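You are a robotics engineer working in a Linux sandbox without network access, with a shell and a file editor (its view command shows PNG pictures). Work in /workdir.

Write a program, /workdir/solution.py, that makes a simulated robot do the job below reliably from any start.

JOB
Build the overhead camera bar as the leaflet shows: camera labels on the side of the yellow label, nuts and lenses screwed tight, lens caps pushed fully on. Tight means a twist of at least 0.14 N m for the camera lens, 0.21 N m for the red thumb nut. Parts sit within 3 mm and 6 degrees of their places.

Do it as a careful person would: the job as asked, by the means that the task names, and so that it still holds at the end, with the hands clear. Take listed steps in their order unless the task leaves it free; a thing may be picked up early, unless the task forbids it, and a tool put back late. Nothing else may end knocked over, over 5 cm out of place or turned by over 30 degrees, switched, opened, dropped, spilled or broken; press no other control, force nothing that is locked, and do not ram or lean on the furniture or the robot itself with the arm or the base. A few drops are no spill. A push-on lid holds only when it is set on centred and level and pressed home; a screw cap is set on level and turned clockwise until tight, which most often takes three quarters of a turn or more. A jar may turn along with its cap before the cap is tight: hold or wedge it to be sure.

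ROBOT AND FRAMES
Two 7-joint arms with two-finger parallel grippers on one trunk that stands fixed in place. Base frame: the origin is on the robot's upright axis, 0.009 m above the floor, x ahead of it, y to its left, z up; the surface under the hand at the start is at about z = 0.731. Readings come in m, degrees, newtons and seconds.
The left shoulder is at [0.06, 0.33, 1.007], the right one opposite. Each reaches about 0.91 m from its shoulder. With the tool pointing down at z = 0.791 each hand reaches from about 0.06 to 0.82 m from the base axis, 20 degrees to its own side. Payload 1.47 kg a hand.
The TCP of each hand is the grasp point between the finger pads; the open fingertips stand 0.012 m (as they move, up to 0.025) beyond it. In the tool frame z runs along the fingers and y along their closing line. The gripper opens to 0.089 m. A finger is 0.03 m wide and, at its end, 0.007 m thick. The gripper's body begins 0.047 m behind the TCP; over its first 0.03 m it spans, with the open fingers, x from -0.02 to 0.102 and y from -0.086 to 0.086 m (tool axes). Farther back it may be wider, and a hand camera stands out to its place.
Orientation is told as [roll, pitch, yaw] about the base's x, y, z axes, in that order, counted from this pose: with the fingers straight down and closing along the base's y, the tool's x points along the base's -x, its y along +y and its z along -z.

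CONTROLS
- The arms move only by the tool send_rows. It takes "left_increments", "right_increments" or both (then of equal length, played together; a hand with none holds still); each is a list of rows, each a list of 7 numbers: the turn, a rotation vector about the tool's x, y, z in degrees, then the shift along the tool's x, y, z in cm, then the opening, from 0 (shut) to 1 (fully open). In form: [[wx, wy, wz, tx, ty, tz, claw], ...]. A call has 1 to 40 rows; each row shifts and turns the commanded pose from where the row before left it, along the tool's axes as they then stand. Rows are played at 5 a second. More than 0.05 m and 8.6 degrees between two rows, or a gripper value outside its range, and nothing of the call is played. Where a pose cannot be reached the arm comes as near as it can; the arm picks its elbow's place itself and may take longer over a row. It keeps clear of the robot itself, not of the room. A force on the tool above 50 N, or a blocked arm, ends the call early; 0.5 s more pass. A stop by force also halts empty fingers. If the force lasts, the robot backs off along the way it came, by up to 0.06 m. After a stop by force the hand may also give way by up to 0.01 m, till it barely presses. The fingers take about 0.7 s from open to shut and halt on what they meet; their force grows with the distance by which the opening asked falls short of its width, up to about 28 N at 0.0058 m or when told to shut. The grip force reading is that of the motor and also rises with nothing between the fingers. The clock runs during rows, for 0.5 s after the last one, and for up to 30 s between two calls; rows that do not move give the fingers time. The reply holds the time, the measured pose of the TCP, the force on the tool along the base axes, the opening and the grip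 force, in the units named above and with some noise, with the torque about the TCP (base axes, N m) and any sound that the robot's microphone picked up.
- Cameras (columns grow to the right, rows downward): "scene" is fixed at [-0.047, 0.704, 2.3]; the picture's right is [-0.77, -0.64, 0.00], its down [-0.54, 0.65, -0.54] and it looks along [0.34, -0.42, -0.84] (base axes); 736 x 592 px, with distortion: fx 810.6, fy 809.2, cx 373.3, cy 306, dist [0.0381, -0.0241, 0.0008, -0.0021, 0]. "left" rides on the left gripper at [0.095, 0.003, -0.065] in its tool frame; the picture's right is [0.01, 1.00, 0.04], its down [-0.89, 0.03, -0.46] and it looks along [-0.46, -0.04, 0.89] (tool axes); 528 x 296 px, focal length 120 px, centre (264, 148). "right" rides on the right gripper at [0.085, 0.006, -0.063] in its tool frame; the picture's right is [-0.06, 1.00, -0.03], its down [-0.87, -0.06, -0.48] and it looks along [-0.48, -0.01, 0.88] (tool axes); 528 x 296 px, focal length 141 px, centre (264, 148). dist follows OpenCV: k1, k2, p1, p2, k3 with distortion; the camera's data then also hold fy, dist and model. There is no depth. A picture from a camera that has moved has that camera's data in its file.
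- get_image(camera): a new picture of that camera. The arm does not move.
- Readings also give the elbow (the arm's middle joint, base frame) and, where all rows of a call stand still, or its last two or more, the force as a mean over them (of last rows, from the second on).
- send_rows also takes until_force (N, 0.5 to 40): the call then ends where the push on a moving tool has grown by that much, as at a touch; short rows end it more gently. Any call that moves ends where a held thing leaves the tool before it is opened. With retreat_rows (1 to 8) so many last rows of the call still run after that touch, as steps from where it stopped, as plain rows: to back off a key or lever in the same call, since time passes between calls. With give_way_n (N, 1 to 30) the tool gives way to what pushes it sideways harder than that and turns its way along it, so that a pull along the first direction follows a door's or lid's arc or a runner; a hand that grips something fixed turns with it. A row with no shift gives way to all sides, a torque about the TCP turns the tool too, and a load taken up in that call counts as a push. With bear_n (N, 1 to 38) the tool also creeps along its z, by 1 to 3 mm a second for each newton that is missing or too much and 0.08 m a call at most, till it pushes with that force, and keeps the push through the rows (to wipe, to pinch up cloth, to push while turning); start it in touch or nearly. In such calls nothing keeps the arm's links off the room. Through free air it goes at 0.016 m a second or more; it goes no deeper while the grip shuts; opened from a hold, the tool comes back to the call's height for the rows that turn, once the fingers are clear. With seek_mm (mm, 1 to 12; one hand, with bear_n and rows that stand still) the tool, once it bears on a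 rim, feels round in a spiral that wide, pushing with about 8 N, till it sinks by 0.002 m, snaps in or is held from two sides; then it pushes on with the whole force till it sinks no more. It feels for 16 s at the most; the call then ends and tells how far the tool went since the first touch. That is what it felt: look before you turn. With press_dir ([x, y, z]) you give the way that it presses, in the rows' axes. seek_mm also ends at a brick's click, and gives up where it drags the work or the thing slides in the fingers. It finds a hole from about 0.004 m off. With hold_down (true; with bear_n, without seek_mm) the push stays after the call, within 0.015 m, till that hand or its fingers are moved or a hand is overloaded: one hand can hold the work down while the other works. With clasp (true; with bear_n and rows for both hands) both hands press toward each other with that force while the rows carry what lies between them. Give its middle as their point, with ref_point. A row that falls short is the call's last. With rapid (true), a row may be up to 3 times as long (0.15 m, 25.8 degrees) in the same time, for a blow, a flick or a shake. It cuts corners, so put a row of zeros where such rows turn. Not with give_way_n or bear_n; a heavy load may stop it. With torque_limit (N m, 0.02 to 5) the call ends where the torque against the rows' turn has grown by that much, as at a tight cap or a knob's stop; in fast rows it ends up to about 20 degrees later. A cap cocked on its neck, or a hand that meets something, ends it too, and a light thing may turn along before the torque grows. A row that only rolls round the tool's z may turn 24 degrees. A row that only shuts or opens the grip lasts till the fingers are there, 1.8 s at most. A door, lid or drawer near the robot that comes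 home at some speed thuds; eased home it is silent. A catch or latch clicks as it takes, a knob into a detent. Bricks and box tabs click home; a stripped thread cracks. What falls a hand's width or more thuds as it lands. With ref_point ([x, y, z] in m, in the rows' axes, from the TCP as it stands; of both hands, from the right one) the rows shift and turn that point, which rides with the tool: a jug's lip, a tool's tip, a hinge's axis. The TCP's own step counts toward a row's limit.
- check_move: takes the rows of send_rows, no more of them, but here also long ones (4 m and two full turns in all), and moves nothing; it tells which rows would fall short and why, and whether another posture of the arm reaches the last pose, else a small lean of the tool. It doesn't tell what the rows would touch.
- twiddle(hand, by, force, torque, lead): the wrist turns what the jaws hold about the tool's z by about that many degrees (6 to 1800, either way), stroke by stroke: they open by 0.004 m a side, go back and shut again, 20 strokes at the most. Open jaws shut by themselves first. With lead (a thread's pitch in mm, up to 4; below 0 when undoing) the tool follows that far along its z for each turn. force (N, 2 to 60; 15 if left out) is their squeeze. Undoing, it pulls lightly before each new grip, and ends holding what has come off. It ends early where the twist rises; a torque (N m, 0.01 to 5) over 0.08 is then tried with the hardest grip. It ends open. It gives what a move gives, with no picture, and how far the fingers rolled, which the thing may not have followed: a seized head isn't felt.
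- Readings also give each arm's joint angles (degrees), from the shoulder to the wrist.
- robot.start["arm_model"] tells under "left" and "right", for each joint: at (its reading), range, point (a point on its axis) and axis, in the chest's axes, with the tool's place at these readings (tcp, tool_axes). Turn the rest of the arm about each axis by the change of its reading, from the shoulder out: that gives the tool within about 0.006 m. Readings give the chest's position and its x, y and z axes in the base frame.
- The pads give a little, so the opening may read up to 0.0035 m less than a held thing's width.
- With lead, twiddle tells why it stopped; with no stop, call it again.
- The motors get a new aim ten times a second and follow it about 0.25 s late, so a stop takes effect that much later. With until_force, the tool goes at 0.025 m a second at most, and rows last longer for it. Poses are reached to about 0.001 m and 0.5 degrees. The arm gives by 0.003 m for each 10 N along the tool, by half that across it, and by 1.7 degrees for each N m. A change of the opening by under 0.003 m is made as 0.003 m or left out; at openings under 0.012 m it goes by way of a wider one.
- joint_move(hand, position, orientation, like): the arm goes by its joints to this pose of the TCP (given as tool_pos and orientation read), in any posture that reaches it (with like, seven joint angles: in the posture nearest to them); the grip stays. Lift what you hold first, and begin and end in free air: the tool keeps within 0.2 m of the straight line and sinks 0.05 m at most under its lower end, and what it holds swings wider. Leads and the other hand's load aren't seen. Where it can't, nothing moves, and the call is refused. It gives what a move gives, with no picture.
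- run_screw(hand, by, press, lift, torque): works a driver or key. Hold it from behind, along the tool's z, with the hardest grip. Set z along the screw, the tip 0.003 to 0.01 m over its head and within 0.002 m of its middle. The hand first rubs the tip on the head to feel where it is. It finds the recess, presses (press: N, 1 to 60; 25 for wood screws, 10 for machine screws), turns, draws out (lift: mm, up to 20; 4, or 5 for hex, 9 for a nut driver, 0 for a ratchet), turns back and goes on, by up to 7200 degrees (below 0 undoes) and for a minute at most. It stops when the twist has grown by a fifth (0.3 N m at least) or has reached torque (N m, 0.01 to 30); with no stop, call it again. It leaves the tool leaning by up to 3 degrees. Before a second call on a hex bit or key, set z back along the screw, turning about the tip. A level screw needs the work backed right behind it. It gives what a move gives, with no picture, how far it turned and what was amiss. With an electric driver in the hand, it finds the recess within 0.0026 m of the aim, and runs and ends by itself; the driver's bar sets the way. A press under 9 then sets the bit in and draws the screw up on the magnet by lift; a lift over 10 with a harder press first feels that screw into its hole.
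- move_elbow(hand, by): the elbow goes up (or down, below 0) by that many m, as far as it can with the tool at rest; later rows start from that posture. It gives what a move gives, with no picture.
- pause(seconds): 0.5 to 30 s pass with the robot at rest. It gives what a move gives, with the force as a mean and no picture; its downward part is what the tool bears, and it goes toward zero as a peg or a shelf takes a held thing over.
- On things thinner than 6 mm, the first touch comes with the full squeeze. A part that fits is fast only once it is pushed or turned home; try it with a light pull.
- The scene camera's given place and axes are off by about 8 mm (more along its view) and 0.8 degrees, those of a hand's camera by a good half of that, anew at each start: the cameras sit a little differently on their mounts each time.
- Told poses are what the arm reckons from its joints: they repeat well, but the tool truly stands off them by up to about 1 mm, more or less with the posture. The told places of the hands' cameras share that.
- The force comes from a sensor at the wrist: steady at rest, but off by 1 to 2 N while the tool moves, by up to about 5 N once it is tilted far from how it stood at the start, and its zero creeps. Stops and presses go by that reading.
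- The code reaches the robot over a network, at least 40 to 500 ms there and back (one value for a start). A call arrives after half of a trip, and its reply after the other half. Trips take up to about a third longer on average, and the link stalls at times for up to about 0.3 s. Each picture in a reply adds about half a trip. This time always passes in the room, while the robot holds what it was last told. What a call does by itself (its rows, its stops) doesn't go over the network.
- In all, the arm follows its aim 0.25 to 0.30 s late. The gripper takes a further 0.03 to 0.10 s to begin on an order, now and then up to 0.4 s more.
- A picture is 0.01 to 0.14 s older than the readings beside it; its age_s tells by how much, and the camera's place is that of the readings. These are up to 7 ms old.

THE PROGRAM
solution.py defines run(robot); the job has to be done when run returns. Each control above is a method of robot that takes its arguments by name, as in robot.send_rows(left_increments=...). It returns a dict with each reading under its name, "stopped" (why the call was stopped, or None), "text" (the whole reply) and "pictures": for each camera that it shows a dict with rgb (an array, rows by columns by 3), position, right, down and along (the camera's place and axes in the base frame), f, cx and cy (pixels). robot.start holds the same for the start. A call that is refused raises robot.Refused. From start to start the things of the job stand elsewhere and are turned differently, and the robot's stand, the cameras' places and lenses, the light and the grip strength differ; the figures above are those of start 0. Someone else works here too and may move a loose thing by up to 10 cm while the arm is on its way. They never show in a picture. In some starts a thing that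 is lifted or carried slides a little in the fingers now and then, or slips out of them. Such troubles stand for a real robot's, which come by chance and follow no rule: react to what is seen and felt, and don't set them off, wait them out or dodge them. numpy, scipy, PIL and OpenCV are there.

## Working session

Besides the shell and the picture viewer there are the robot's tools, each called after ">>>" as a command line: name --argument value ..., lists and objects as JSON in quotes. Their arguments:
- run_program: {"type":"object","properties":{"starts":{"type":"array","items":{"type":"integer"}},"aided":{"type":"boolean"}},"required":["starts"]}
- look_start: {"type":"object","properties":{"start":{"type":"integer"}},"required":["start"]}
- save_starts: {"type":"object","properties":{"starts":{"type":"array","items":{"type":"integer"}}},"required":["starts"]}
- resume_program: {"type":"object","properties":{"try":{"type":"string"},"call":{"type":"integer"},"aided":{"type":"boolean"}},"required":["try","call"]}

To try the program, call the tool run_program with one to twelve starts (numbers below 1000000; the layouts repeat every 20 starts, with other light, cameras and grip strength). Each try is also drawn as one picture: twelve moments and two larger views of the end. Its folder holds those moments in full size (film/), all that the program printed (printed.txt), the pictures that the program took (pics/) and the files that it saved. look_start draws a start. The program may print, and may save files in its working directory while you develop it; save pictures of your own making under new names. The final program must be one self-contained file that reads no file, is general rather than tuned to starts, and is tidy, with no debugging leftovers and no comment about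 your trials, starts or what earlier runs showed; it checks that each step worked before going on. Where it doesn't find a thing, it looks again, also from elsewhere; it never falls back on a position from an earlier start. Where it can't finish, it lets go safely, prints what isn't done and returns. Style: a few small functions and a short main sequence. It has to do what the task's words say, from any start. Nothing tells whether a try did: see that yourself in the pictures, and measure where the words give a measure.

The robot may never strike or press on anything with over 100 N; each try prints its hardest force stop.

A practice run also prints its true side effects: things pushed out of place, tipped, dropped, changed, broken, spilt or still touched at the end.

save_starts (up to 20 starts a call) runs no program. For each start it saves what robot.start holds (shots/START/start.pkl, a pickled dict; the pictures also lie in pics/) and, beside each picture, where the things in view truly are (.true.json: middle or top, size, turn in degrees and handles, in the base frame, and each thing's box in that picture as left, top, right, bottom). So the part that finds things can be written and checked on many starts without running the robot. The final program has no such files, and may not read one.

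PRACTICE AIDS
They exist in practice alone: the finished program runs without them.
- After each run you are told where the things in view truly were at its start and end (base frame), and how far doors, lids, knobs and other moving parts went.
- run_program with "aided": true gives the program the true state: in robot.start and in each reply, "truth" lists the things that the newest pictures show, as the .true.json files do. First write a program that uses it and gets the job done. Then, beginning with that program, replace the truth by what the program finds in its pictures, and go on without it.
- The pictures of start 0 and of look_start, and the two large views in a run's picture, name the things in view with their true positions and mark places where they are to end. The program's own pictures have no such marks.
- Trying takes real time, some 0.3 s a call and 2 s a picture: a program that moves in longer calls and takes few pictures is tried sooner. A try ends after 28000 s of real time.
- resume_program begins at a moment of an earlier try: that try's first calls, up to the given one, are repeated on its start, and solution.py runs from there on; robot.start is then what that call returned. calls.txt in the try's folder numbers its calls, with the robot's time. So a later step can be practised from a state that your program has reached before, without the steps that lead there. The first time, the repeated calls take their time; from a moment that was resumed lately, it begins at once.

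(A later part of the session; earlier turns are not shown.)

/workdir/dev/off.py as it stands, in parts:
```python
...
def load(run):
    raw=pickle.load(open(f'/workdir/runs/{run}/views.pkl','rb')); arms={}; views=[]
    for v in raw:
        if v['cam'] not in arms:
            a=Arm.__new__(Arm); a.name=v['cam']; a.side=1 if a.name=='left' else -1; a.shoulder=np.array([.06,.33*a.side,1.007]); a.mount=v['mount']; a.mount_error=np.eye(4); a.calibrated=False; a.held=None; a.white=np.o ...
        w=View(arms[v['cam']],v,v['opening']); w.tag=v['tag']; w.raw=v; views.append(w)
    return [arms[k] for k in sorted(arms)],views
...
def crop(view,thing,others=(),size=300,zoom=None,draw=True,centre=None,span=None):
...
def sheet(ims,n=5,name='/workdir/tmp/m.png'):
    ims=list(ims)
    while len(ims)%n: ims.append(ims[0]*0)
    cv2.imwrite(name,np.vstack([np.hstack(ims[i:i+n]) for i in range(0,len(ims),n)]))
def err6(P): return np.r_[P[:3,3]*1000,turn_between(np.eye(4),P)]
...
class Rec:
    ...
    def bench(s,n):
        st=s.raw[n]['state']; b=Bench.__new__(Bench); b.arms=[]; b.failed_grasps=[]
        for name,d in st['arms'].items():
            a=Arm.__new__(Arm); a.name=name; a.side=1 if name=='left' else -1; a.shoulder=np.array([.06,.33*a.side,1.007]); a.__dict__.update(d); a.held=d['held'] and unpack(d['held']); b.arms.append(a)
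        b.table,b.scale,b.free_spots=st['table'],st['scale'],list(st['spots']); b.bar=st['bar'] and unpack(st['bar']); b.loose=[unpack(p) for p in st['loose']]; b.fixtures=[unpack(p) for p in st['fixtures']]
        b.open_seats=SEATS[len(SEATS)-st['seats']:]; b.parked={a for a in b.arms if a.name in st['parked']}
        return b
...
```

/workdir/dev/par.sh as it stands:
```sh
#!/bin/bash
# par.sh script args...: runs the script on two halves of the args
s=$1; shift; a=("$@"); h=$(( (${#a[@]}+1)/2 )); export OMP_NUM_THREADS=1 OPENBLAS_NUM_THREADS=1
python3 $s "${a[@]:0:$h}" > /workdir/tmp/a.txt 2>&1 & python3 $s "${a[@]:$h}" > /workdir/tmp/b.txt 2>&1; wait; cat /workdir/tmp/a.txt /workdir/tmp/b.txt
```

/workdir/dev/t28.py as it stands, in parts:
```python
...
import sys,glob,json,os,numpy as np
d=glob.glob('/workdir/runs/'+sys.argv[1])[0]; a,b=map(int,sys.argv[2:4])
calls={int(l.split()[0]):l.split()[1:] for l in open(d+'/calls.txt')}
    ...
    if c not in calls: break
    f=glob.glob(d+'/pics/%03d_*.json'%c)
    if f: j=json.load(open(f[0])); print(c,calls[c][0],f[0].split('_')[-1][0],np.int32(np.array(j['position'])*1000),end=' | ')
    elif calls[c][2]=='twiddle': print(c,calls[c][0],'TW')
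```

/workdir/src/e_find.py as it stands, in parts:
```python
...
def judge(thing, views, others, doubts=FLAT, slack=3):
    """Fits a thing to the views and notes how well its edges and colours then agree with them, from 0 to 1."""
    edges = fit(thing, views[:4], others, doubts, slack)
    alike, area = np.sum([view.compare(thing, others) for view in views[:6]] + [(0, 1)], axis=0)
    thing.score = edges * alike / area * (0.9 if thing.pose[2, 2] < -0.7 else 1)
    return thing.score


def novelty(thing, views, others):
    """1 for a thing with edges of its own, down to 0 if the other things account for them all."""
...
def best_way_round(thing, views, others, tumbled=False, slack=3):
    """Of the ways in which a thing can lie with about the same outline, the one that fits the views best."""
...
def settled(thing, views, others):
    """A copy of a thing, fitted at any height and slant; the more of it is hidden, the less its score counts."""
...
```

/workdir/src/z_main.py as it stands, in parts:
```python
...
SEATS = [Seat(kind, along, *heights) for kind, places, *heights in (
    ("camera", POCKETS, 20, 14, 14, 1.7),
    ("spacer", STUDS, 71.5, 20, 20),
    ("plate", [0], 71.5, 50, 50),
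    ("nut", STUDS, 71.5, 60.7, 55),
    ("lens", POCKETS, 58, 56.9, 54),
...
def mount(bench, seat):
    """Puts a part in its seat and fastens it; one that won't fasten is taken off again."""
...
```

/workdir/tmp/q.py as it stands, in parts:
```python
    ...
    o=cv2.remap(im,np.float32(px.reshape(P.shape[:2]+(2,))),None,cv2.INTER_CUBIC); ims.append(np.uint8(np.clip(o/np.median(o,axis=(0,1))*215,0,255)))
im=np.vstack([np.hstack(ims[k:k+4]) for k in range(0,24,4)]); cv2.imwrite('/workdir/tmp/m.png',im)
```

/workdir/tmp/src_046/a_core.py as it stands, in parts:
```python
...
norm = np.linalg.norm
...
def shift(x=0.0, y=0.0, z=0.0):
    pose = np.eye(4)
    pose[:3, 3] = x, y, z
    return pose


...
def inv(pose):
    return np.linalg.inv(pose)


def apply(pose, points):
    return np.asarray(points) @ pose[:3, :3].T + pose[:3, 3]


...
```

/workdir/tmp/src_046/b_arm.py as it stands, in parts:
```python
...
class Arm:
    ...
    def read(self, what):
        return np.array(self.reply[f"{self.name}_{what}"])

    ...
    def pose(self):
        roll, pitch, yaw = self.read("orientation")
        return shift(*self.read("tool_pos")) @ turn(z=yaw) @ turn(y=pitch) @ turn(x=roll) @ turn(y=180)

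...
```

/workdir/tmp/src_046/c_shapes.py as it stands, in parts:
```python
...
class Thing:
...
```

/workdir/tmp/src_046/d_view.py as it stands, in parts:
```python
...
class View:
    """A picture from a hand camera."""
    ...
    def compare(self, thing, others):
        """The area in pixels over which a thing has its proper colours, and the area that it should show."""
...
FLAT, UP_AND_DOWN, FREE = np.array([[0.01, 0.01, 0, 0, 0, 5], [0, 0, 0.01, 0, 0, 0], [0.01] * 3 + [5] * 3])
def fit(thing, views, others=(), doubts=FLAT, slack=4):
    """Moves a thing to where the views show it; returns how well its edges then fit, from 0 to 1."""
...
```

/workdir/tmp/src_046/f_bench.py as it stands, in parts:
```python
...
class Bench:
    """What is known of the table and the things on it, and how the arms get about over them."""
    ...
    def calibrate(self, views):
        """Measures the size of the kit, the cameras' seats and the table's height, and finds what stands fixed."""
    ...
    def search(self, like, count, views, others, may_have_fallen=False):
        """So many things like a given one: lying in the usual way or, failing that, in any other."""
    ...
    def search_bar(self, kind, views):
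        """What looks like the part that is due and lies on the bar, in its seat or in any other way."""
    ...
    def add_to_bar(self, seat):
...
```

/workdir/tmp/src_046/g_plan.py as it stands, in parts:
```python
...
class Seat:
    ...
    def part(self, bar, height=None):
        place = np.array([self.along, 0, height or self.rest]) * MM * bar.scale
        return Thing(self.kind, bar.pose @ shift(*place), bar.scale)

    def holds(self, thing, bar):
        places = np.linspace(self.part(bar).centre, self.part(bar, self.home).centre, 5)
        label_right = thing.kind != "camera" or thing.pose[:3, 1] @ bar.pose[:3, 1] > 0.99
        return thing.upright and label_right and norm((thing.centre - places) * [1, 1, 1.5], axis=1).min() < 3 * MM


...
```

```bash
cd /workdir && cat > dev/crop.py <<'EOF'
# crop.py RUN x,y,z halfsize_m n... : crops of final-build pictures round a point
import sys,glob,json,numpy as np,cv2
d=glob.glob('/workdir/runs/'+sys.argv[1])[0]; p=np.array(sys.argv[2].split(','),float); h=float(sys.argv[3]); ims=[]; S=320
for n in sys.argv[4:]:
    f=glob.glob(d+'/pics/%03d_*.json'%int(n))[0]; j=json.load(open(f)); im=cv2.imread(f[:-4]+'png')
    l=np.array([j['right'],j['down'],j['along']])@(p-j['position']); c=l[:2]/l[2]*j['f']+[j['cx'],j['cy']]; k=S/2/(h/l[2]*j['f'])
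    o=cv2.warpAffine(im,np.array([[k,0,S/2-k*c[0]],[0,k,S/2-k*c[1]]]),(S,S),flags=cv2.INTER_CUBIC); o=(255*(o/255.)**.6).astype(np.uint8)
    cv2.putText(o,n,(4,16),0,.5,(0,0,255),1); ims.append(o)
while len(ims)%4: ims.append(ims[0]*0)
cv2.imwrite('/workdir/tmp/m.png',np.vstack([np.hstack(ims[i:i+4]) for i in range(0,len(ims),4)]))
EOF
python3 dev/crop.py 046_start407 0.62,-0.288,0.80 0.06 703 710 712 714 727 734 736 738 768 775 777 779; sed -n '680,800p' runs/046_start407/calls.txt | awk '{printf "%s:%s:%s ", $1,$2,substr($4,1,4)}'
```

```text
680:2005.3:send 681:2009.2:send 682:2014.2:send 683:2017.7:send 684:2018.9:send 685:2021.3:send 686:2024.8:send 687:2025.0:get_ 688:2028.4:send 689:2028.7:get_ 690:2031.7:send 691:2031.9:get_ 692:2034.8:send 693:2038.8:send 694:2039.1:get_ 695:2042.2:send 696:2043.6:send 697:2043.9:get_ 698:2046.4:send 699:2050.3:send 700:2050.5:get_ 701:2052.2:send 702:2055.0:send 703:2055.3:get_ 704:2057.1:send 705:2058.5:send 706:2061.1:send 707:2062.3:send 708:2064.3:send 709:2068.2:send 710:2068.5:get_ 711:2072.3:send 712:2072.6:get_ 713:2075.5:send 714:2075.8:get_ 715:2098.7:send 716:2100.5:send 717:2100.8:get_ 718:2103.9:send 719:2105.2:send 720:2105.4:get_ 721:2107.6:send 722:2109.2:send 723:2109.5:get_ 724:2111.2:send 725:2114.0:send 726:2114.3:get_ 727:2116.1:send 728:2117.5:send 729:2119.6:send 730:2120.8:send 731:2122.6:send 732:2125.0:send 733:2127.1:join 734:2131.9:send 735:2132.2:get_ 736:2134.6:send 737:2134.8:get_ 738:2137.6:send 739:2137.9:get_ 740:2140.7:send 741:2142.4:join 742:2142.7:get_ 743:2145.3:send 744:2145.5:get_ 745:2148.5:send 746:2148.8:get_ 747:2151.1:send 748:2151.4:get_ 749:2153.9:send 750:2154.2:get_ 751:2156.8:send 752:2157.1:get_ 753:2159.4:send 754:2159.7:get_ 755:2163.1:send 756:2163.4:get_ 757:2165.7:send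 758:2166.0:get_ 759:2168.4:send 760:2168.6:get_ 761:2171.2:send 762:2171.5:get_ 763:2174.1:send 764:2174.3:get_ 765:2177.9:send 766:2179.8:join 767:2180.0:get_ 768:2182.6:send 769:2182.8:get_ 770:2185.4:send 771:2185.7:get_ 772:2188.2:send 773:2188.5:get_ 774:2190.8:send 775:2191.1:get_ 776:2194.5:send 777:2197.0:join 778:2201.2:send 779:2201.5:get_ 780:2204.1:send 781:2204.4:get_ 782:2207.1:send 783:2208.8:join 784:2209.1:get_ 785:2211.9:send 786:2212.2:get_ 787:2214.7:send 788:2215.0:get_ 789:2217.5:send 790:2217.8:get_ 791:2220.2:send 792:2220.5:get_ 793:2222.8:send 794:2223.1:get_ 795:2225.7:send 796:2226.0:get_ 797:2228.3:send 798:2228.6:get_ 799:2232.4:send 800:2232.6:get_ 
```

View /workdir/tmp/m.png

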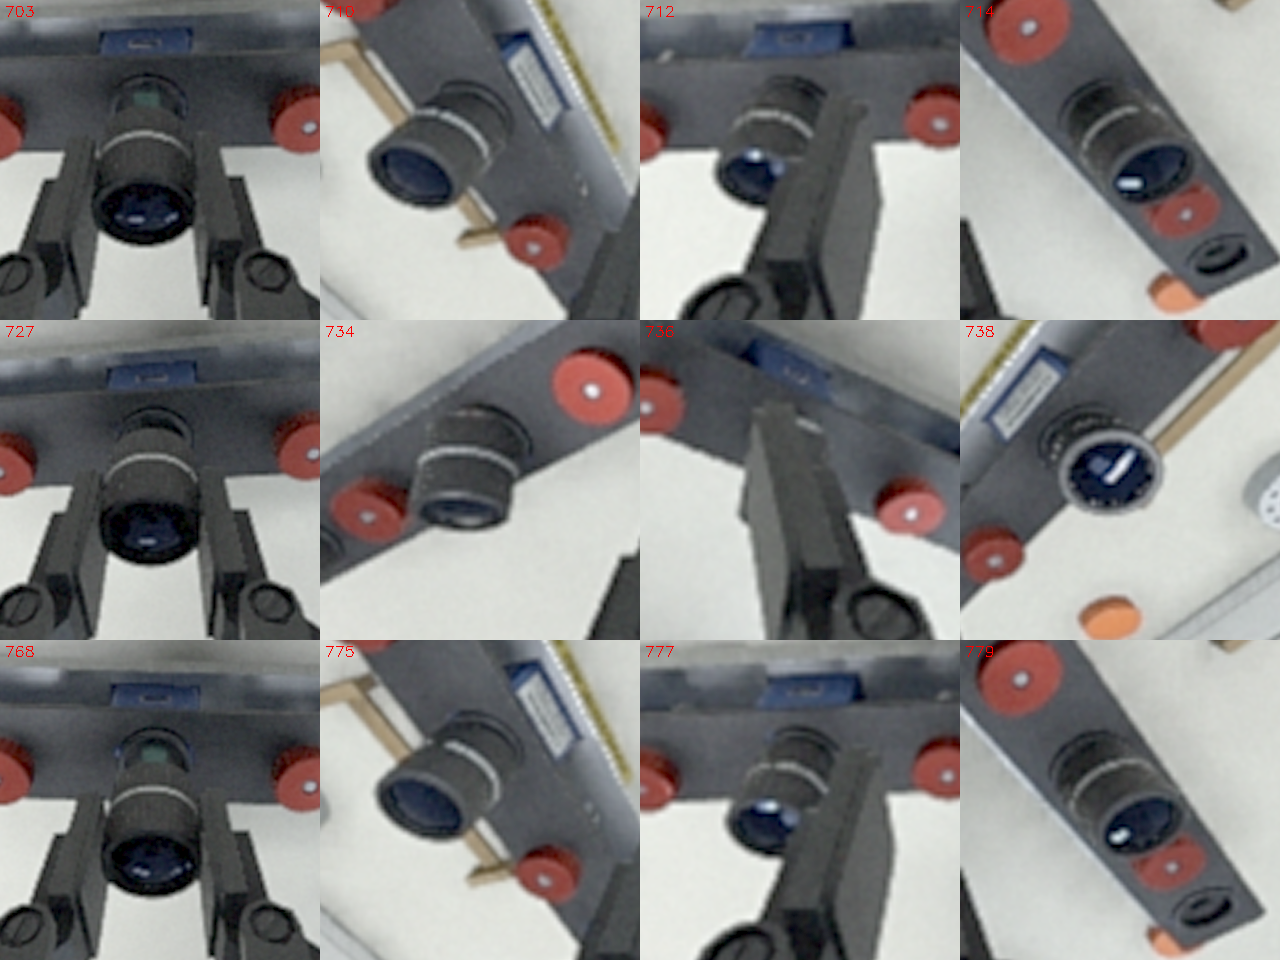

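>>> save_starts --starts '[407]'

```text
shots/407: start.pkl, pics/000_scene.true.json, pics/000_right.true.json, pics/000_left.true.json
```

```bash
cd /workdir; cat > dev/t28.py <<'EOF'
# final-build runs: pair pictures with get_image calls by order; args: run from_call to_call
import sys,glob,json,os,numpy as np
d=glob.glob('/workdir/runs/'+sys.argv[1])[0]; a,b=map(int,sys.argv[2:4])
calls=[l.split() for l in open(d+'/calls.txt')]
files=sorted([f for f in glob.glob(d+'/pics/*.json') if not os.path.basename(f).startswith('000')],key=lambda f:int(os.path.basename(f).split('_')[0]))
gets=[int(c[0]) for c in calls if c[3]=='get_image']; print(len(gets),'get_image calls,',len(files),'pictures')
pic=dict(zip(gets,files))
for c in calls[a:b]:
    if f:=pic.get(int(c[0])): print('c'+c[0],c[1],os.path.basename(f).split('.')[0][:-4],*np.int32(np.array(json.load(open(f))['position'])*1000),end=' | ')
    elif c[3]=='twiddle': print('c'+c[0],'TW')
EOF
python3 dev/t28.py 046_start407 560 1030
```

```text
354 get_image calls, 354 pictures
c562 1585.9 622_r 724 -134 908 | c569 1597.7 630_r 557 -40 954 | c571 1601.0 632_r 805 -164 955 | c574 1606.3 635_r 574 -317 954 | c577 1612.5 638_r 723 -130 930 | c579 TW
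c580 TW
c584 1743.5 646_r 595 144 954 | c586 1746.8 648_r 798 -42 975 | c588 1751.2 650_r 533 -125 954 | c591 1762.4 653_r 659 78 863 | c601 1788.3 663_r 494 -122 954 | c603 1791.3 665_r 454 151 954 | c605 1795.1 667_r 237 -20 954 | c611 1815.8 673_ 299 -68 817 | c621 1849.4 684_ 550 121 957 | c623 1852.4 686_ 497 -150 957 | c625 1856.3 688_ 288 31 957 | c631 1874.5 694_r 507 62 877 | c634 1879.3 697_r 506 62 837 | c637 1885.8 700_r 708 -307 955 | c640 1890.6 703_r 708 -307 907 | c647 1903.6 710_r 470 -338 955 | c649 1907.7 712_r 742 -395 955 | c651 1910.7 714_r 655 -132 954 | c654 1937.3 718_r 704 -312 933 | c657 1942.6 721_r 704 -311 894 | c660 1946.5 724_r 707 -312 954 | c663 1951.3 727_r 700 -313 907 | c670 1962.6 734_r 622 -449 954 | c672 1965.6 736_r 751 -205 955 | c674 1969.5 738_r 475 -215 954 | c677 1998.9 741_r 674 -350 927 | c687 2025.0 751_r 399 -157 955 | c689 2028.7 753_r 530 86 954 | c691 2031.9 755_r 253 77 954 | c694 2039.1 759_r 459 66 878 | c697 2043.9 762_r 459 66 838 | c700 2050.5 765_r 700 -305 955 | c703 2055.3 768_r 700 -305 907 | c710 2068.5 775_r 461 -336 954 | c712 2072.6 777_r 733 -398 954 | c714 2075.8 779_r 650 -134 954 | c717 2100.8 782_r 697 -313 934 | c720 2105.4 785_r 696 -312 894 | c723 2109.5 788_r 702 -296 955 | c726 2114.3 791_r 695 -298 907 | c735 2132.2 800_ 359 730 978 | c737 2134.8 802_ 359 600 978 | c739 2137.9 804_ 360 439 977 | c742 2142.7 807_ 360 280 977 | c744 2145.5 809_ 360 119 978 | c746 2148.8 812_ 499 119 978 | c748 2151.4 814_ 500 279 978 | c750 2154.2 816_ 499 440 978 | c752 2157.1 818_ 500 600 978 | c754 2159.7 820_ 499 730 977 | c756 2163.4 822_ 770 729 977 | c758 2166.0 824_ 770 599 977 | c760 2168.6 826_ 770 440 992 | c762 2171.5 828_ 769 280 992 | c764 2174.3 830_ 770 119 992 | c767 2180.0 833_ 639 119 978 | c769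 2182.8 835_ 639 279 977 | c771 2185.7 837_ 640 439 978 | c773 2188.5 839_ 639 599 978 | c775 2191.1 841_ 640 730 977 | c779 2201.5 845_r 360 -630 955 | c781 2204.4 847_r 359 -500 955 | c784 2209.1 850_r 359 -339 955 | c786 2212.2 852_r 360 -179 955 | c788 2215.0 854_r 360 -19 955 | c790 2217.8 856_r 500 -20 954 | c792 2220.5 858_r 499 -180 954 | c794 2223.1 860_r 500 -340 954 | c796 2226.0 862_r 500 -499 954 | c798 2228.6 864_r 500 -629 955 | c800 2232.6 866_r 770 -629 975 | c802 2235.1 868_r 769 -499 990 | c804 2238.0 870_r 769 -339 990 | c806 2240.6 872_r 769 -179 990 | c808 2243.3 874_r 768 -19 975 | c811 2248.8 877_r 640 -20 954 | c813 2251.8 879_r 639 -180 955 | c815 2254.6 881_r 639 -340 955 | c817 2257.4 883_r 639 -500 955 | c819 2259.9 885_r 640 -630 954 | c821 2294.1 888_r 454 -257 954 | c823 2298.1 890_r 719 -177 954 | c825 2301.5 892_r 656 -447 955 | c827 2314.9 894_r 547 -441 955 | c829 2318.4 896_r 766 -272 954 | c831 2321.9 898_r 509 -166 954 | c834 2329.0 901_r 688 -330 934 | c844 2354.3 911_r 252 72 954 | c846 2357.5 913_r 529 92 954 | c848 2361.3 915_r 407 -156 954 | c852 2370.1 919_r 456 67 877 | c855 2374.9 922_r 456 67 838 | c858 2381.6 925_r 695 -312 954 | c861 2386.4 928_r 688 -314 906 | c868 2397.7 935_r 687 -431 954 | c870 2400.7 937_r 680 -153 954 | c872 2405.0 939_r 444 -299 954 | c875 2412.6 942_r 687 -318 930 | c877 TW
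c878 TW
c882 2544.6 951_r 655 44 954 | c884 2547.7 953_r 505 277 954 | c887 2553.8 956_r 379 31 955 | c893 2571.6 962_ 632 118 817 | c903 2602.0 972_ 288 -32 957 | c905 2605.6 974_ 553 -114 957 | c907 2609.0 976_ 491 154 957 | c913 2625.6 982_r 508 64 877 | c916 2630.8 985_r 508 64 838 | c919 2637.9 988_r 663 -420 955 | c922 2642.8 991_r 662 -420 907 | c929 2654.8 998_r 531 -255 955 | c931 2658.2 1000_r 731 -446 954 | c934 2663.6 1003_r 465 -524 954 | c937 2669.6 1006_r 659 -432 930 | c939 TW
c940 TW
c944 2802.7 1014_r 721 -452 955 | c946 2806.7 1016_r 887 -244 975 | c948 2810.3 1018_r 690 -177 954 | c951 2819.5 1021_r 849 -289 885 | c962 2849.8 1032_r 276 107 954 | c964 2852.8 1034_r 548 51 954 | c966 2856.7 1036_r 364 -155 954 | c969 2865.5 1039_r 459 62 860 | c972 2871.0 1042_r 458 62 820 | c976 2878.3 1046_r 655 -97 954 | c979 2882.5 1050_r 656 -97 923 | c987 2901.2 1058_r 515 -70 955 | c989 2904.6 1060_r 784 -137 954 | c992 2909.7 1063_r 592 -336 954 | c994 2914.0 1065_r 481 -578 954 | c996 2917.0 1067_r 562 -312 955 | c999 2922.8 1070_r 293 -375 954 | c1002 2932.6 1073_r 530 -444 860 | c1005 2937.8 1076_r 530 -444 820 | c1009 2946.0 1080_r 628 -211 954 | c1012 2950.2 1083_r 627 -211 922 | c1020 2968.7 1091_r 640 -140 954 | c1022 2971.7 1093_r 717 -405 955 | c1024 2975.8 1095_r 449 -340 954 | c1027 2982.9 1098_r 318 -709 954 | c1029 2986.5 1100_r 570 -824 954 | 
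```

```bash
cd /workdir && cat > dev/t29.py <<'EOF'
# replay of a final-build run's lens check (046_start407)
exec(open('/workdir/dev/off.py').read())
import json
d='/workdir/runs/046_start407'; st=pickle.load(open('/workdir/shots/407/start.pkl','rb'))
files={int(os.path.basename(f).split('_')[0]):f for f in glob.glob(d+'/pics/*.json')}
def pic(n): return dict(json.load(open(files[n])),rgb=cv2.imread(files[n][:-4]+'png')[:,:,::-1])
robot=types.SimpleNamespace(start=st,get_image=lambda camera:st)
b=Bench(robot,SEATS)
def view(n,opening=.089):
    p=pic(n); v=View(b.arms['right' in files[n]],p,opening); v.raw=p; v.n=n; return v
if os.path.exists('/workdir/tmp/c407.pkl'):
    b.table,b.scale,errs,bar=pickle.load(open('/workdir/tmp/c407.pkl','rb')); b.bar=Thing('bar',bar,b.scale)
    for a,e in zip(b.arms,errs): a.mount_error=e; a.calibrated=True
else:
    T=json.load(open('/workdir/shots/407/pics/000_scene.true.json')); T=T if isinstance(T,list) else T['things']
    z=np.mean([t['centre'][2]-t['size'][2]/2 for t in T if t['name'] in('blue camera','ring light','orange lens cap','bar spacer')])
    def touch(b):
        e=z-b.table; b.table=z
        for a in b.arms: a.mount_error=inv(a.mount)@shift(z=-e)@a.mount@a.mount_error
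    Bench.touch_table=touch
    b.calibrate([view(n) for n in sorted(files)[3:43]])
    pickle.dump((b.table,b.scale,[a.mount_error for a in b.arms],b.bar.pose),open('/workdir/tmp/c407.pkl','wb'))
for s in SEATS[:9]: b.add_to_bar(s)
seat=SEATS[9]; ims=[]; b.fixtures=[]
def rel(t): return '%s tilt %.1f up%d sc %.3f holds %s'%((apply(inv(seat.part(b.bar).pose),t.centre)*1000-[0,0,20*b.scale]).round(1),np.degrees(np.arccos(np.clip(t.pose[2,2],-1,1))),t.upright,t.score,seat.holds(t,b.bar))
if __name__=='__main__':
  for ns in ((710,712,714),(734,736,738),(775,777,779),(894,896,898),(935,937,939)):
    vs=[view(n,.039) for n in ns]; print(ns,'bar',judge(b.bar,vs,[],slack=8).round(2),(b.bar.centre*1000).round(1))
    t=seat.part(b.bar); others=[b.bar]
    f=best_way_round(t,vs,others,tumbled=True); print('  first',rel(f),'edges %.2f'%fit(copy(f),vs,others),'novelty %.2f'%novelty(f,vs,others),[np.round(np.divide(*v.compare(f,others)),2) for v in vs])
    s=b.search(t,1,vs,others); [print('  search',rel(x)) for x in s]
    print('  propped',rel(settled(([f]+s)[-1],vs,others)))
    for x in b.search_bar('lens',vs): print('  onbar',rel(x))
    ims+=[crop(v,f,others,250) for v in vs]
  sheet(ims,6)
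EOF
time python3 dev/t29.py
```

```text
(710, 712, 714) bar 0.37 [ 622.6 -288.8  778.3]
  first [ 0.2 -2.5 -0. ] tilt 0.0 up1 sc 0.250 holds True edges 0.40 novelty 1.00 [np.float64(0.64), np.float64(0.75), np.float64(0.55)]
  search [ -9.1 158.6 -56.7] tilt 90.0 up0 sc 0.137 holds False
  propped [-11.9 160.7 -60. ] tilt 90.0 up0 sc 0.150 holds False
  onbar [-0.3 -3.5  3.7] tilt 6.0 up0 sc 0.332 holds False
  onbar [-0.3 -3.5  3.7] tilt 5.9 up0 sc 0.330 holds False
  onbar [-0.3 -3.4  3.7] tilt 5.7 up0 sc 0.331 holds False
  onbar [31.2  0.4 -4.7] tilt 7.6 up0 sc 0.175 holds False
(734, 736, 738) bar 0.4 [ 616.6 -289.4  778.3]
  first [ 1.7 -3.5 -0. ] tilt 0.0 up1 sc 0.206 holds False edges 0.39 novelty 1.00 [np.float64(0.69), np.float64(nan), np.float64(0.44)]
  search [ 165.3 -120.2  -53.1] tilt 0.0 up1 sc 0.291 holds False
  propped [ 165.7 -135.3  -73.7] tilt 0.0 up1 sc 0.448 holds False
  onbar [ 1.1 -4.3 -2.6] tilt 15.4 up0 sc 0.334 holds False
  onbar [ 1.7 -3.4  3.2] tilt 0.0 up1 sc 0.229 holds False
  onbar [ 1.  -4.3 -2.7] tilt 14.6 up0 sc 0.326 holds False
  onbar [-33.6 -27.8  -2.7] tilt 90.0 up0 sc 0.070 holds False
  onbar [ 1.  -4.3 -2.7] tilt 14.7 up0 sc 0.330 holds False
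  onbar [-21.2  25.8  -4. ] tilt 96.7 up0 sc 0.096 holds False
(775, 777, 779) bar 0.38 [ 616.7 -290.1  778.3]
  first [ 0.6 -2.8 -0. ] tilt 0.0 up1 sc 0.256 holds True edges 0.41 novelty 1.00 [np.float64(0.63), np.float64(0.73), np.float64(0.56)]
  search [-13.  165.4 -56.7] tilt 90.0 up0 sc 0.131 holds False
  propped [-14.7 170.9 -62.1] tilt 82.4 up0 sc 0.144 holds False
  onbar [ 0.5 -3.5  3.3] tilt 0.0 up1 sc 0.346 holds False
  onbar [ 0.5 -3.3  3.1] tilt 0.0 up1 sc 0.354 holds False
  onbar [30.9  1.2 -4.3] tilt 5.7 up0 sc 0.163 holds False
  onbar [-26.9  -4.3   1.7] tilt 0.0 up1 sc 0.100 holds False
  onbar [-14.4  37.6 -34.1] tilt 0.0 up1 sc 0.100 holds False
  onbar [30.3  3.3 -3.4] tilt 0.0 up1 sc 0.135 holds False
  onbar [-26.9  -4.3   1.2] tilt 0.0 up1 sc 0.099 holds False
(894, 896, 898) bar 0.4 [ 610.  -293.4  778.3]
  first [ 0.1  0.8 -0. ] tilt 0.0 up1 sc 0.312 holds True edges 0.50 novelty 1.00 [np.float64(0.61), np.float64(0.59), np.float64(0.65)]
  search [ 160.6 -120.3  -53.1] tilt 0.0 up1 sc 0.212 holds False
  propped [ 160.6 -120.3  -57.3] tilt 6.3 up0 sc 0.257 holds False
  onbar [-0.1 -0.6  1.6] tilt 5.9 up0 sc 0.369 holds False
  onbar [-0.1 -0.7  1.6] tilt 5.9 up0 sc 0.369 holds False
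  onbar [-0.  -0.7  1.7] tilt 6.0 up0 sc 0.368 holds False
  onbar [131.4   2.   -8.9] tilt 90.0 up0 sc 0.108 holds False
  onbar [131.8  -9.1  -2.6] tilt 90.0 up0 sc 0.172 holds False
  onbar [94.  -8.3 -5.5] tilt 90.0 up0 sc 0.118 holds False
(935, 937, 939) bar 0.37 [ 603.6 -294.8  778.3]
  first [ 0.2 -1.5 -0. ] tilt 0.0 up1 sc 0.303 holds True edges 0.50 novelty 1.00 [np.float64(0.64), np.float64(0.61), np.float64(0.65)]
  search [ 146.8 -125.2  -53.1] tilt 0.0 up1 sc 0.433 holds False
  propped [ 151.6 -123.9  -63.7] tilt 0.0 up1 sc 0.483 holds False
  onbar [ 0.6 -1.2  2.1] tilt 0.0 up1 sc 0.363 holds False
  onbar [ 0.6 -1.1  2. ] tilt 0.0 up1 sc 0.367 holds False
  onbar [ 0.7 -1.5  2.4] tilt 0.0 up1 sc 0.351 holds False
  onbar [-18.7 -30.2  -4.7] tilt 90.0 up0 sc 0.116 holds False/workdir/dev/t29.py:30: RuntimeWarning: invalid value encountered in divide
  f=best_way_round(t,vs,others,tumbled=True); print('  first',rel(f),'edges %.2f'%fit(copy(f),vs,others),'novelty %.2f'%novelty(f,vs,others),[np.round(np.divide(*v.compare(f,others)),2) for v in vs])

real	2m8.370s
user	2m52.369s
sys	0m0.663s
```

View /workdir/tmp/m.png

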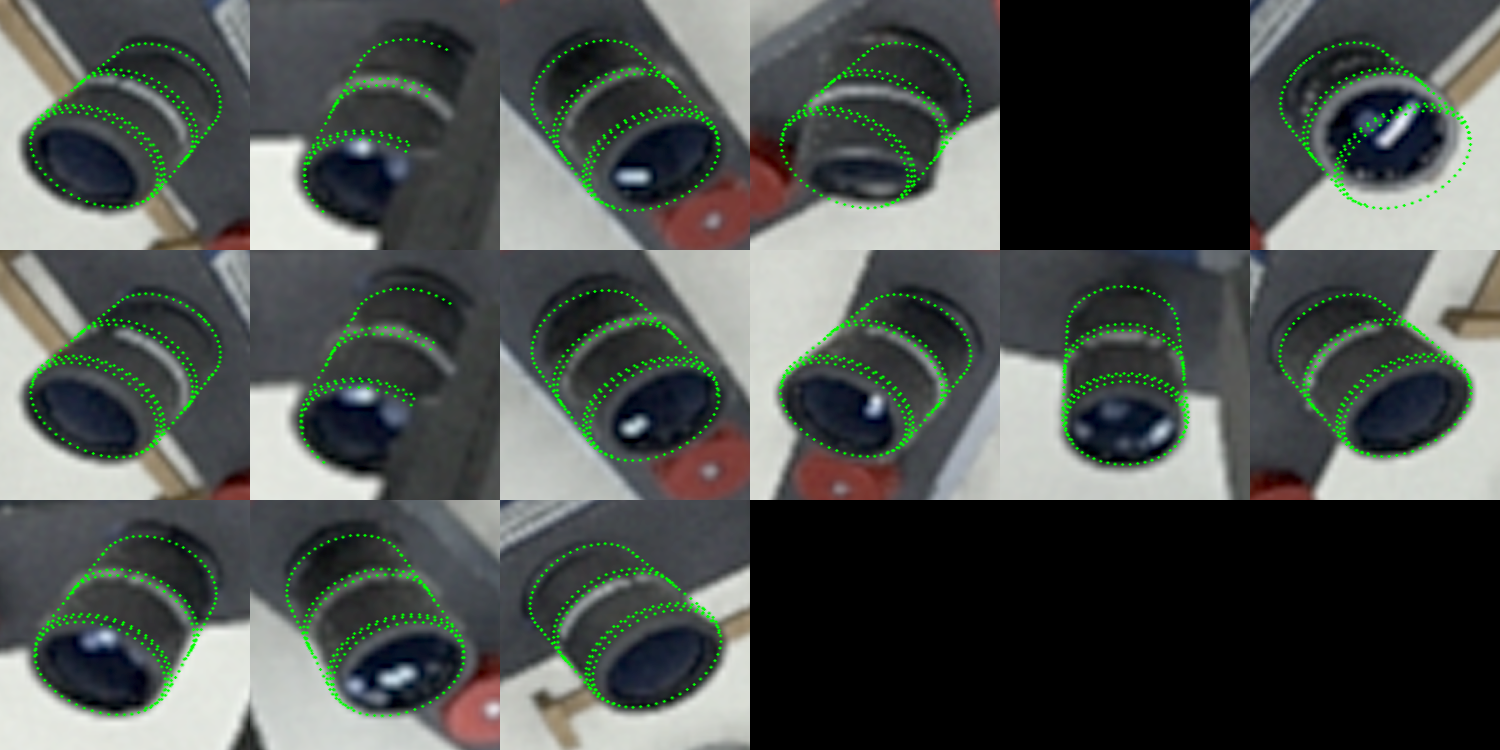

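```bash
cd /workdir; for d in runs/039_start* runs/045*; do echo -n "${d: -3}: "; grep -A4 -E '  in -?[0-9]' $d/log.txt | grep -B3 'inspect lens' | grep -E '  in |inspect lens' | sed -E 's/.*  in (-?[0-9.]+).*/in\1/; s/.*sc([0-9.]+)( err \[([^]]*)\])?.*(tilt [0-9]+).*/sc\1 [\3] \4 |/' | tr -s ' ' | tr '\n' ' '; echo; done
```

```text
300: in1.0 sc0.32 [-0.3 0.4 -1.5] tilt 0 | in1.0 sc0.35 [-0.7 -0.6 -1.5] tilt 0 | in0.8 sc0.33 [ 0.7 0.3 -1.5] tilt 0 | 
301: in0.2 sc0.32 [ 0.7 0.2 -0.6] tilt 0 | in0.5 sc0.27 [-1.9 1.7 -0.6] tilt 0 | in0.5 sc0.33 [ 0.5 0.4 -0.6] tilt 0 | 
302: in0.2 sc0.33 [-0. -0.1 -0.6] tilt 0 | in0.7 sc0.31 [-1.8 0.5 -0.6] tilt 0 | in0.8 sc0.31 [-1.1 0.5 -0.6] tilt 0 | 
303: in1.1 sc0.27 [-0.4 1. -1.5] tilt 0 | in1.1 sc0.32 [-0.1 1.3 -1.5] tilt 0 | in0.9 sc0.30 [-1.5 1.2 -1.5] tilt 0 | 
304: in0.7 sc0.36 [ 0.8 -0. -0.4] tilt 0 | in0.5 sc0.39 [ 1.2 0.2 -0.4] tilt 0 | in0.4 sc0.37 [-0. -0.5 -0.4] tilt 0 | 
305: in0.4 sc0.35 [ 0.3 0. -1.3] tilt 0 | in0.4 sc0.33 [ 0.6 0.7 -1.3] tilt 0 | in0.2 sc0.35 [-0.7 -0.1 -1.3] tilt 0 | 
306: in1.6 sc0.32 [ 1. 0.2 -1.2] tilt 0 | in0.7 sc0.39 [ 0.4 -0.3 -1.2] tilt 0 | in1.7 sc0.35 [ 0.9 0.1 -1.2] tilt 0 | 
307: in1.3 sc0.33 [-0.1 -0.4 -1.1] tilt 0 | in1.3 sc0.31 [-0.4 -0.5 -1.1] tilt 0 | in1.5 sc0.32 [ 0.9 -0.5 -1.1] tilt 0 | 
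308: in1.2 sc0.32 [-0. 0.6 -2.1] tilt 0 | in1.3 sc0.36 [ 0.2 0.6 -2.1] tilt 0 | in1.2 sc0.31 [-0.1 0.2 -2.1] tilt 0 | 
309: in0.1 sc0.33 [ 0.9 0.7 -0.8] tilt 0 | in0.3 sc0.30 [-2.6 0.5 -0.8] tilt 0 | in0.3 sc0.34 [ 1.1 0.4 -0.8] tilt 0 | 
313: in1.8 sc0.32 [ 0.4 0.9 -0.7] tilt 0 | in-0.0 sc0.36 [ 0.6 -0.5 -0.7] tilt 0 | in0.1 sc0.34 [ 0.3 -0.5 -0.7] tilt 0 | 
319: in0.5 sc0.32 [-1. -0.5 -1.4] tilt 0 | in0.5 sc0.31 [-2.5 -0.9 -1.4] tilt 0 | in0.8 sc0.35 [-1.1 -0.4 -1.4] tilt 0 | 
139: in0.6 sc0.38 [-1.3 -0.1 -0.9] tilt 0 | in0.9 sc0.38 [-0.9 -0.4 -0.9] tilt 0 | 
143: in0.7 sc0.35 [-0.3 -0.8 1. ] tilt 0 | sc0.37 [ 1. -0.1 -0.4] tilt 0 | in1.4 sc0.31 [ 0.3 -1.5 -1.3] tilt 0 | in0.9 sc0.29 [-0.4 1. -1.3] tilt 0 | 
300: in0.8 sc0.36 [-1.1 -0. -1.5] tilt 0 | in1.0 sc0.37 [-0.6 -0.4 -1.5] tilt 0 | 
305: 
```

```bash
cd /workdir && cat > dev/t30.py <<'EOF'
exec(open('/workdir/dev/t29.py').read().split("if __name__")[0])
for ns in ((710,712,714),(734,736,738),(775,777,779),(894,896,898),(935,937,939)):
    vs=[view(n,.039) for n in ns]; judge(b.bar,vs,[],slack=8); print(ns)
    for h in (56.9,58,59,60):
        f=best_way_round(seat.part(b.bar,h),vs,[b.bar],tumbled=True); print('  ',h,rel(f))
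    bb=copy(b.bar); judge(bb,vs,[],FREE); print('   bar free',err6(inv(b.bar.pose)@bb.pose).round(1))
EOF
python3 dev/t30.py 2>&1 | grep -v -i warn; python3 - <<'EOF'
import glob,re,numpy as np,collections
D=collections.defaultdict(list)
for f in glob.glob('/workdir/runs/039*/log.txt')+glob.glob('/workdir/runs/04[245]*/log.txt')+glob.glob('/workdir/runs/028*/log.txt'):
    L=open(f).read().split('\n')
    for i,l in enumerate(L):
        m=re.search(r'  in (-?[\d.]+)',l)
        if not m: continue
        for k in L[i+1:i+5]:
            q=re.search(r'inspect (.*?) \[.* sc([\d.]+) err \[([^\]]*)\].*tilt (\d+)',k)
            if q:
                e=np.array(q.group(3).split(),float)
                if abs(e).max()<10: D[q.group(1)].append([float(m.group(1)),float(q.group(2)),np.hypot(*e[:2]),e[2]])
                break
for k,v in D.items():
    v=np.array(v); print(k,len(v),*['%s %s'%(n,np.percentile(v[:,j],[0,10,50,90,100]).round(2)) for j,n in enumerate(('in','sc','xy','z'))])
EOF
```

```text
(710, 712, 714)
   56.9 [ 0.2 -2.5 -0. ] tilt 0.0 up1 sc 0.250 holds True
   58 [ 0.  -2.4  1. ] tilt 0.0 up1 sc 0.301 holds True
   59 [-0.  -2.4  2. ] tilt 0.0 up1 sc 0.338 holds False
   60 [ 0.1 -2.5  2.9] tilt 0.0 up1 sc 0.343 holds False
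   bar free [-0.  -0.1  0.5 -0.   0.1 -0. ]
(734, 736, 738)
   56.9 [ 1.7 -3.5 -0. ] tilt 0.0 up1 sc 0.206 holds False
   58 [ 1.8 -3.4  1. ] tilt 0.0 up1 sc 0.212 holds False
   59 [-0.5 -0.8  2. ] tilt 0.0 up1 sc 0.170 holds False
   60 [-0.5 -1.5  2.9] tilt 0.0 up1 sc 0.168 holds False
   bar free [0.1 0.1 0.5 0.1 0.1 0. ]
(775, 777, 779)
   56.9 [ 0.6 -2.8 -0. ] tilt 0.0 up1 sc 0.256 holds True
   58 [ 0.4 -2.7  1. ] tilt 0.0 up1 sc 0.309 holds False
   59 [ 0.5 -2.7  2. ] tilt 0.0 up1 sc 0.343 holds False
   60 [ 0.5 -2.8  2.9] tilt 0.0 up1 sc 0.349 holds False
   bar free [-0.1  0.4  0.1  0.5  0.1  0. ]
(894, 896, 898)
   56.9 [ 0.1  0.8 -0. ] tilt 0.0 up1 sc 0.312 holds True
   58 [-0.   0.5  1. ] tilt 0.0 up1 sc 0.351 holds True
   59 [-0.2  0.   2. ] tilt 0.0 up1 sc 0.361 holds True
   60 [-0.2 -0.3  2.9] tilt 0.0 up1 sc 0.336 holds False
   bar free [ 0.1  0.2  0.4  0.3 -0.  -0. ]
(935, 937, 939)
   56.9 [ 0.2 -1.5 -0. ] tilt 0.0 up1 sc 0.303 holds True
   58 [ 0.1 -1.5  1. ] tilt 0.0 up1 sc 0.349 holds True
   59 [ 0.3 -1.4  2. ] tilt 0.0 up1 sc 0.363 holds False
   60 [ 0.7 -1.4  2.9] tilt 0.0 up1 sc 0.353 holds False
   bar free [-0.1  0.1  0.6  0.1  0.1  0. ]
camera 104 in [-0.7 -0.4  0.   0.3  1.2] sc [0.29 0.34 0.44 0.5  0.53] xy [0.1  0.29 0.58 1.12 1.91] z [-1.1 -0.8 -0.4  0.3  0.5]
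spacer 68 in [-1.  -0.3 -0.1  0.2  0.7] sc [0.46 0.52 0.57 0.66 0.7 ] xy [0.1  0.22 0.7  1.24 2.02] z [-1.  -0.8 -0.5 -0.1  0.5]
plate 33 in [-1.3   0.22  1.    1.48  2.5 ] sc [0.38 0.43 0.49 0.54 0.56] xy [0.   0.34 0.72 1.21 1.71] z [-1.5  -1.38 -0.8   0.1   0.6 ]
lens 86 in [-0.2  0.2  0.7  1.4  1.8] sc [0.27 0.3  0.34 0.37 0.41] xy [0.1  0.34 0.81 1.52 2.66] z [-2.1  -2.   -1.25 -0.55  1.  ]
ring light 69 in [-0.1   0.18  0.6   0.9   2.1 ] sc [0.29 0.33 0.43 0.55 0.64] xy [0.   0.19 0.58 0.94 1.22] z [-1.3 -1.  -0.6  0.   0.2]
cap 69 in [0.1  0.2  0.7  1.04 2.  ] sc [0.28 0.33 0.47 0.59 0.66] xy [0.1  0.22 0.58 0.99 1.51] z [-1.6 -1.4 -1.  -0.4  0. ]
nut 8 in [-0.3  -0.09  0.35  2.29  3.2 ] sc [0.36 0.37 0.48 0.53 0.54] xy [0.22 0.36 0.69 0.95 1.08] z [-1.7  -1.63 -1.25 -0.74  0.1 ]
```

```bash
cd /workdir && cat > dev/t31.py <<'EOF'
# seated lenses in aided runs: truth relative to bar vs fit. args: runs
exec(open('/workdir/dev/off.py').read())
import re
for run in sys.argv[1:]:
    r=Rec(run); L=open(r.dir+'/log.txt').read().split('\n'); o=[]
    for i,l in enumerate(L):
        if 'inspect lens' in l and any(re.search(r'  in -?\d',k) for k in L[i-3:i]):
            n=int(re.search(r' p(\d+)',l).group(1)); b=r.bench(n); vs=[r.view(k,b) for k in (n-2,n-1,n)]; seat=b.open_seats[0]
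            T=[t for v in vs for t in v.raw['truth']]; goal=seat.part(b.bar)
            tl=min((t for t in T if t['name']=='camera lens'),key=lambda t:norm(t['centre']-goal.centre)); tc=min((t for t in T if t['name']=='blue camera'),key=lambda t:norm(t['centre']-goal.centre))
            s='T%s t%d'%(np.int32(np.round((np.array(tl['centre'])-tc['centre'])[:2]*1000)),tl['tilt'])
            others=[t for t in b.things if norm(t.centre-goal.centre)>.01]; fit(b.bar,vs,b.things)
            for h in (56.9,58,59):
                f=best_way_round(seat.part(b.bar,h),vs,others,tumbled=True); s+=' %s%.2f'%(((f.centre-seat.part(b.bar).centre)[:2]*1000).round(1) if h==58 else '',f.score)
            o.append(s)
    print(run[-3:],' | '.join(o),flush=True)
EOF
dev/par.sh dev/t31.py 039_start30{0..9} 039_start313 039_start319
```

```text
300 T[0 0] t0 0.32 [-0.3 -0.2]0.38 0.37 | T[0 0] t0 0.35 [-0.3 -0.8]0.40 0.40 | T[0 0] t0 0.34 [-0.  -0.2]0.37 0.35
301 T[0 0] t0 0.31 [-0.2 -0. ]0.33 0.31 | T[0 0] t0 0.27 [-2.6  0.7]0.29 0.30 | T[0 0] t0 0.32 [-0.3  0.4]0.34 0.33
302 T[0 0] t0 0.33 [0.3 0.5]0.36 0.33 | T[0 0] t0 0.32 [-1.4  0.4]0.35 0.35 | T[0 0] t0 0.32 [-1.4 -0.4]0.34 0.35
303 T[0 0] t0 0.28 [-0.5 -0.1]0.32 0.32 | T[0 0] t0 0.32 [-0.3  0.3]0.39 0.37 | T[0 0] t0 0.30 [0.3 0.8]0.35 0.34
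304 T[0 0] t0 0.35 [-0.2  0.2]0.39 0.35 | T[0 0] t0 0.40 [ 0.1 -0. ]0.42 0.39 | T[0 0] t0 0.37 [-0.2 -0.1]0.42 0.40
305 T[0 0] t0 0.34 [ 0.6 -0.3]0.34 0.34 | T[0 0] t0 0.31 [0.3 0.5]0.32 0.32 | T[0 0] t0 0.35 [-0.7  0.7]0.32 0.32
306 T[0 0] t0 0.32 [-0.7 -0.4]0.36 0.36 | T[0 0] t0 0.39 [-0.1 -0.3]0.44 0.44 | T[0 0] t0 0.36 [0.8 0.3]0.41 0.41
307 T[0 0] t0 0.33 [-0.   0.3]0.39 0.43 | T[0 0] t0 0.31 [-0.6 -0.1]0.35 0.38 | T[0 0] t0 0.32 [ 0.6 -0.5]0.36 0.37
308 T[0 0] t0 0.32 [-0.6  0.6]0.36 0.39 | T[0 0] t0 0.36 [0.2 0.3]0.41 0.42 | T[0 0] t0 0.32 [ 0.  -0.1]0.38 0.42
309 T[0 0] t0 0.31 [-0.2  0.5]0.32 0.33 | T[0 0] t0 0.32 [-2.1 -0.1]0.32 0.33 | T[0 0] t0 0.35 [ 0.2 -0.6]0.35 0.35
313 T[0 0] t0 0.33 [0.7 0.3]0.35 0.33 | T[0 0] t0 0.36 [ 0.6 -0.3]0.36 0.33 | T[0 0] t0 0.34 [ 0.4 -0.4]0.35 0.32
319 T[0 0] t0 0.32 [-0.4 -0.6]0.33 0.33 | T[0 0] t0 0.31 [-2.9 -0.6]0.34 0.36 | T[0 0] t0 0.35 [-0.2  0.1]0.35 0.33
```

```bash
cd /workdir && cat > dev/t32.py <<'EOF'
exec(open('/workdir/dev/off.py').read())
import re
ims=[]
for run in sys.argv[1:]:
    r=Rec(run); L=open(r.dir+'/log.txt').read().split('\n')
    n=[int(re.search(r' p(\d+)',l).group(1)) for i,l in enumerate(L) if 'inspect lens' in l and any(re.search(r'  in -?\d',k) for k in L[i-3:i])][1]
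    b=r.bench(n); vs=[r.view(k,b) for k in (n-2,n-1,n)]; seat=b.open_seats[0]; fit(b.bar,vs,b.things); t=seat.part(b.bar,58.2)
    for v in vs:
        f=copy(t); judge(f,[v],[b.bar]); bb=copy(b.bar); fit(bb,[v],[t]); print(run[-3:],v.n,'eye',np.int32((v.eye-t.centre)*1000),'age',v.raw.get('age_s'),'lens',((f.centre-t.centre)*1000).round(1)[:2],round(f.score,2),'bar',((bb.centre-b.bar.centre)*1000).round(1)[:2])
    ims+=[crop(v,t,[b.bar],330) for v in vs]
sheet(ims,3)
EOF
python3 dev/t32.py 039_start301 039_start309 039_start319
```

```text
301 189 eye [  -2 -162  155] age 0.112 lens [-3.2  0.6] 0.34 bar [ 0.  -0.6]
301 190 eye [106  57 155] age 0.096 lens [-3.  -0.3] 0.28 bar [-0.3  0.1]
301 191 eye [-135   82  155] age 0.094 lens [-0.8  0.1] 0.39 bar [0.2 0.9]
309 169 eye [  58 -155  157] age 0.021 lens [-1.7  3. ] 0.29 bar [-0.1 -0.4]
309 170 eye [113 124 157] age 0.025 lens [-2.9  0.1] 0.38 bar [-0.2  0.2]
309 171 eye [-161   38  158] age 0.019 lens [ 2.9 -1.5] 0.35 bar [0.4 0.7]
319 183 eye [-156   31  149] age 0.111 lens [-2.1 -0.6] 0.4 bar [-0.9  0.4]
319 184 eye [105 117 149] age 0.13 lens [-3.3 -2.8] 0.35 bar [-1.  -0.7]
319 185 eye [  48 -152  149] age 0.125 lens [-3.7  0.7] 0.34 bar [ 0.5 -0.7]
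```

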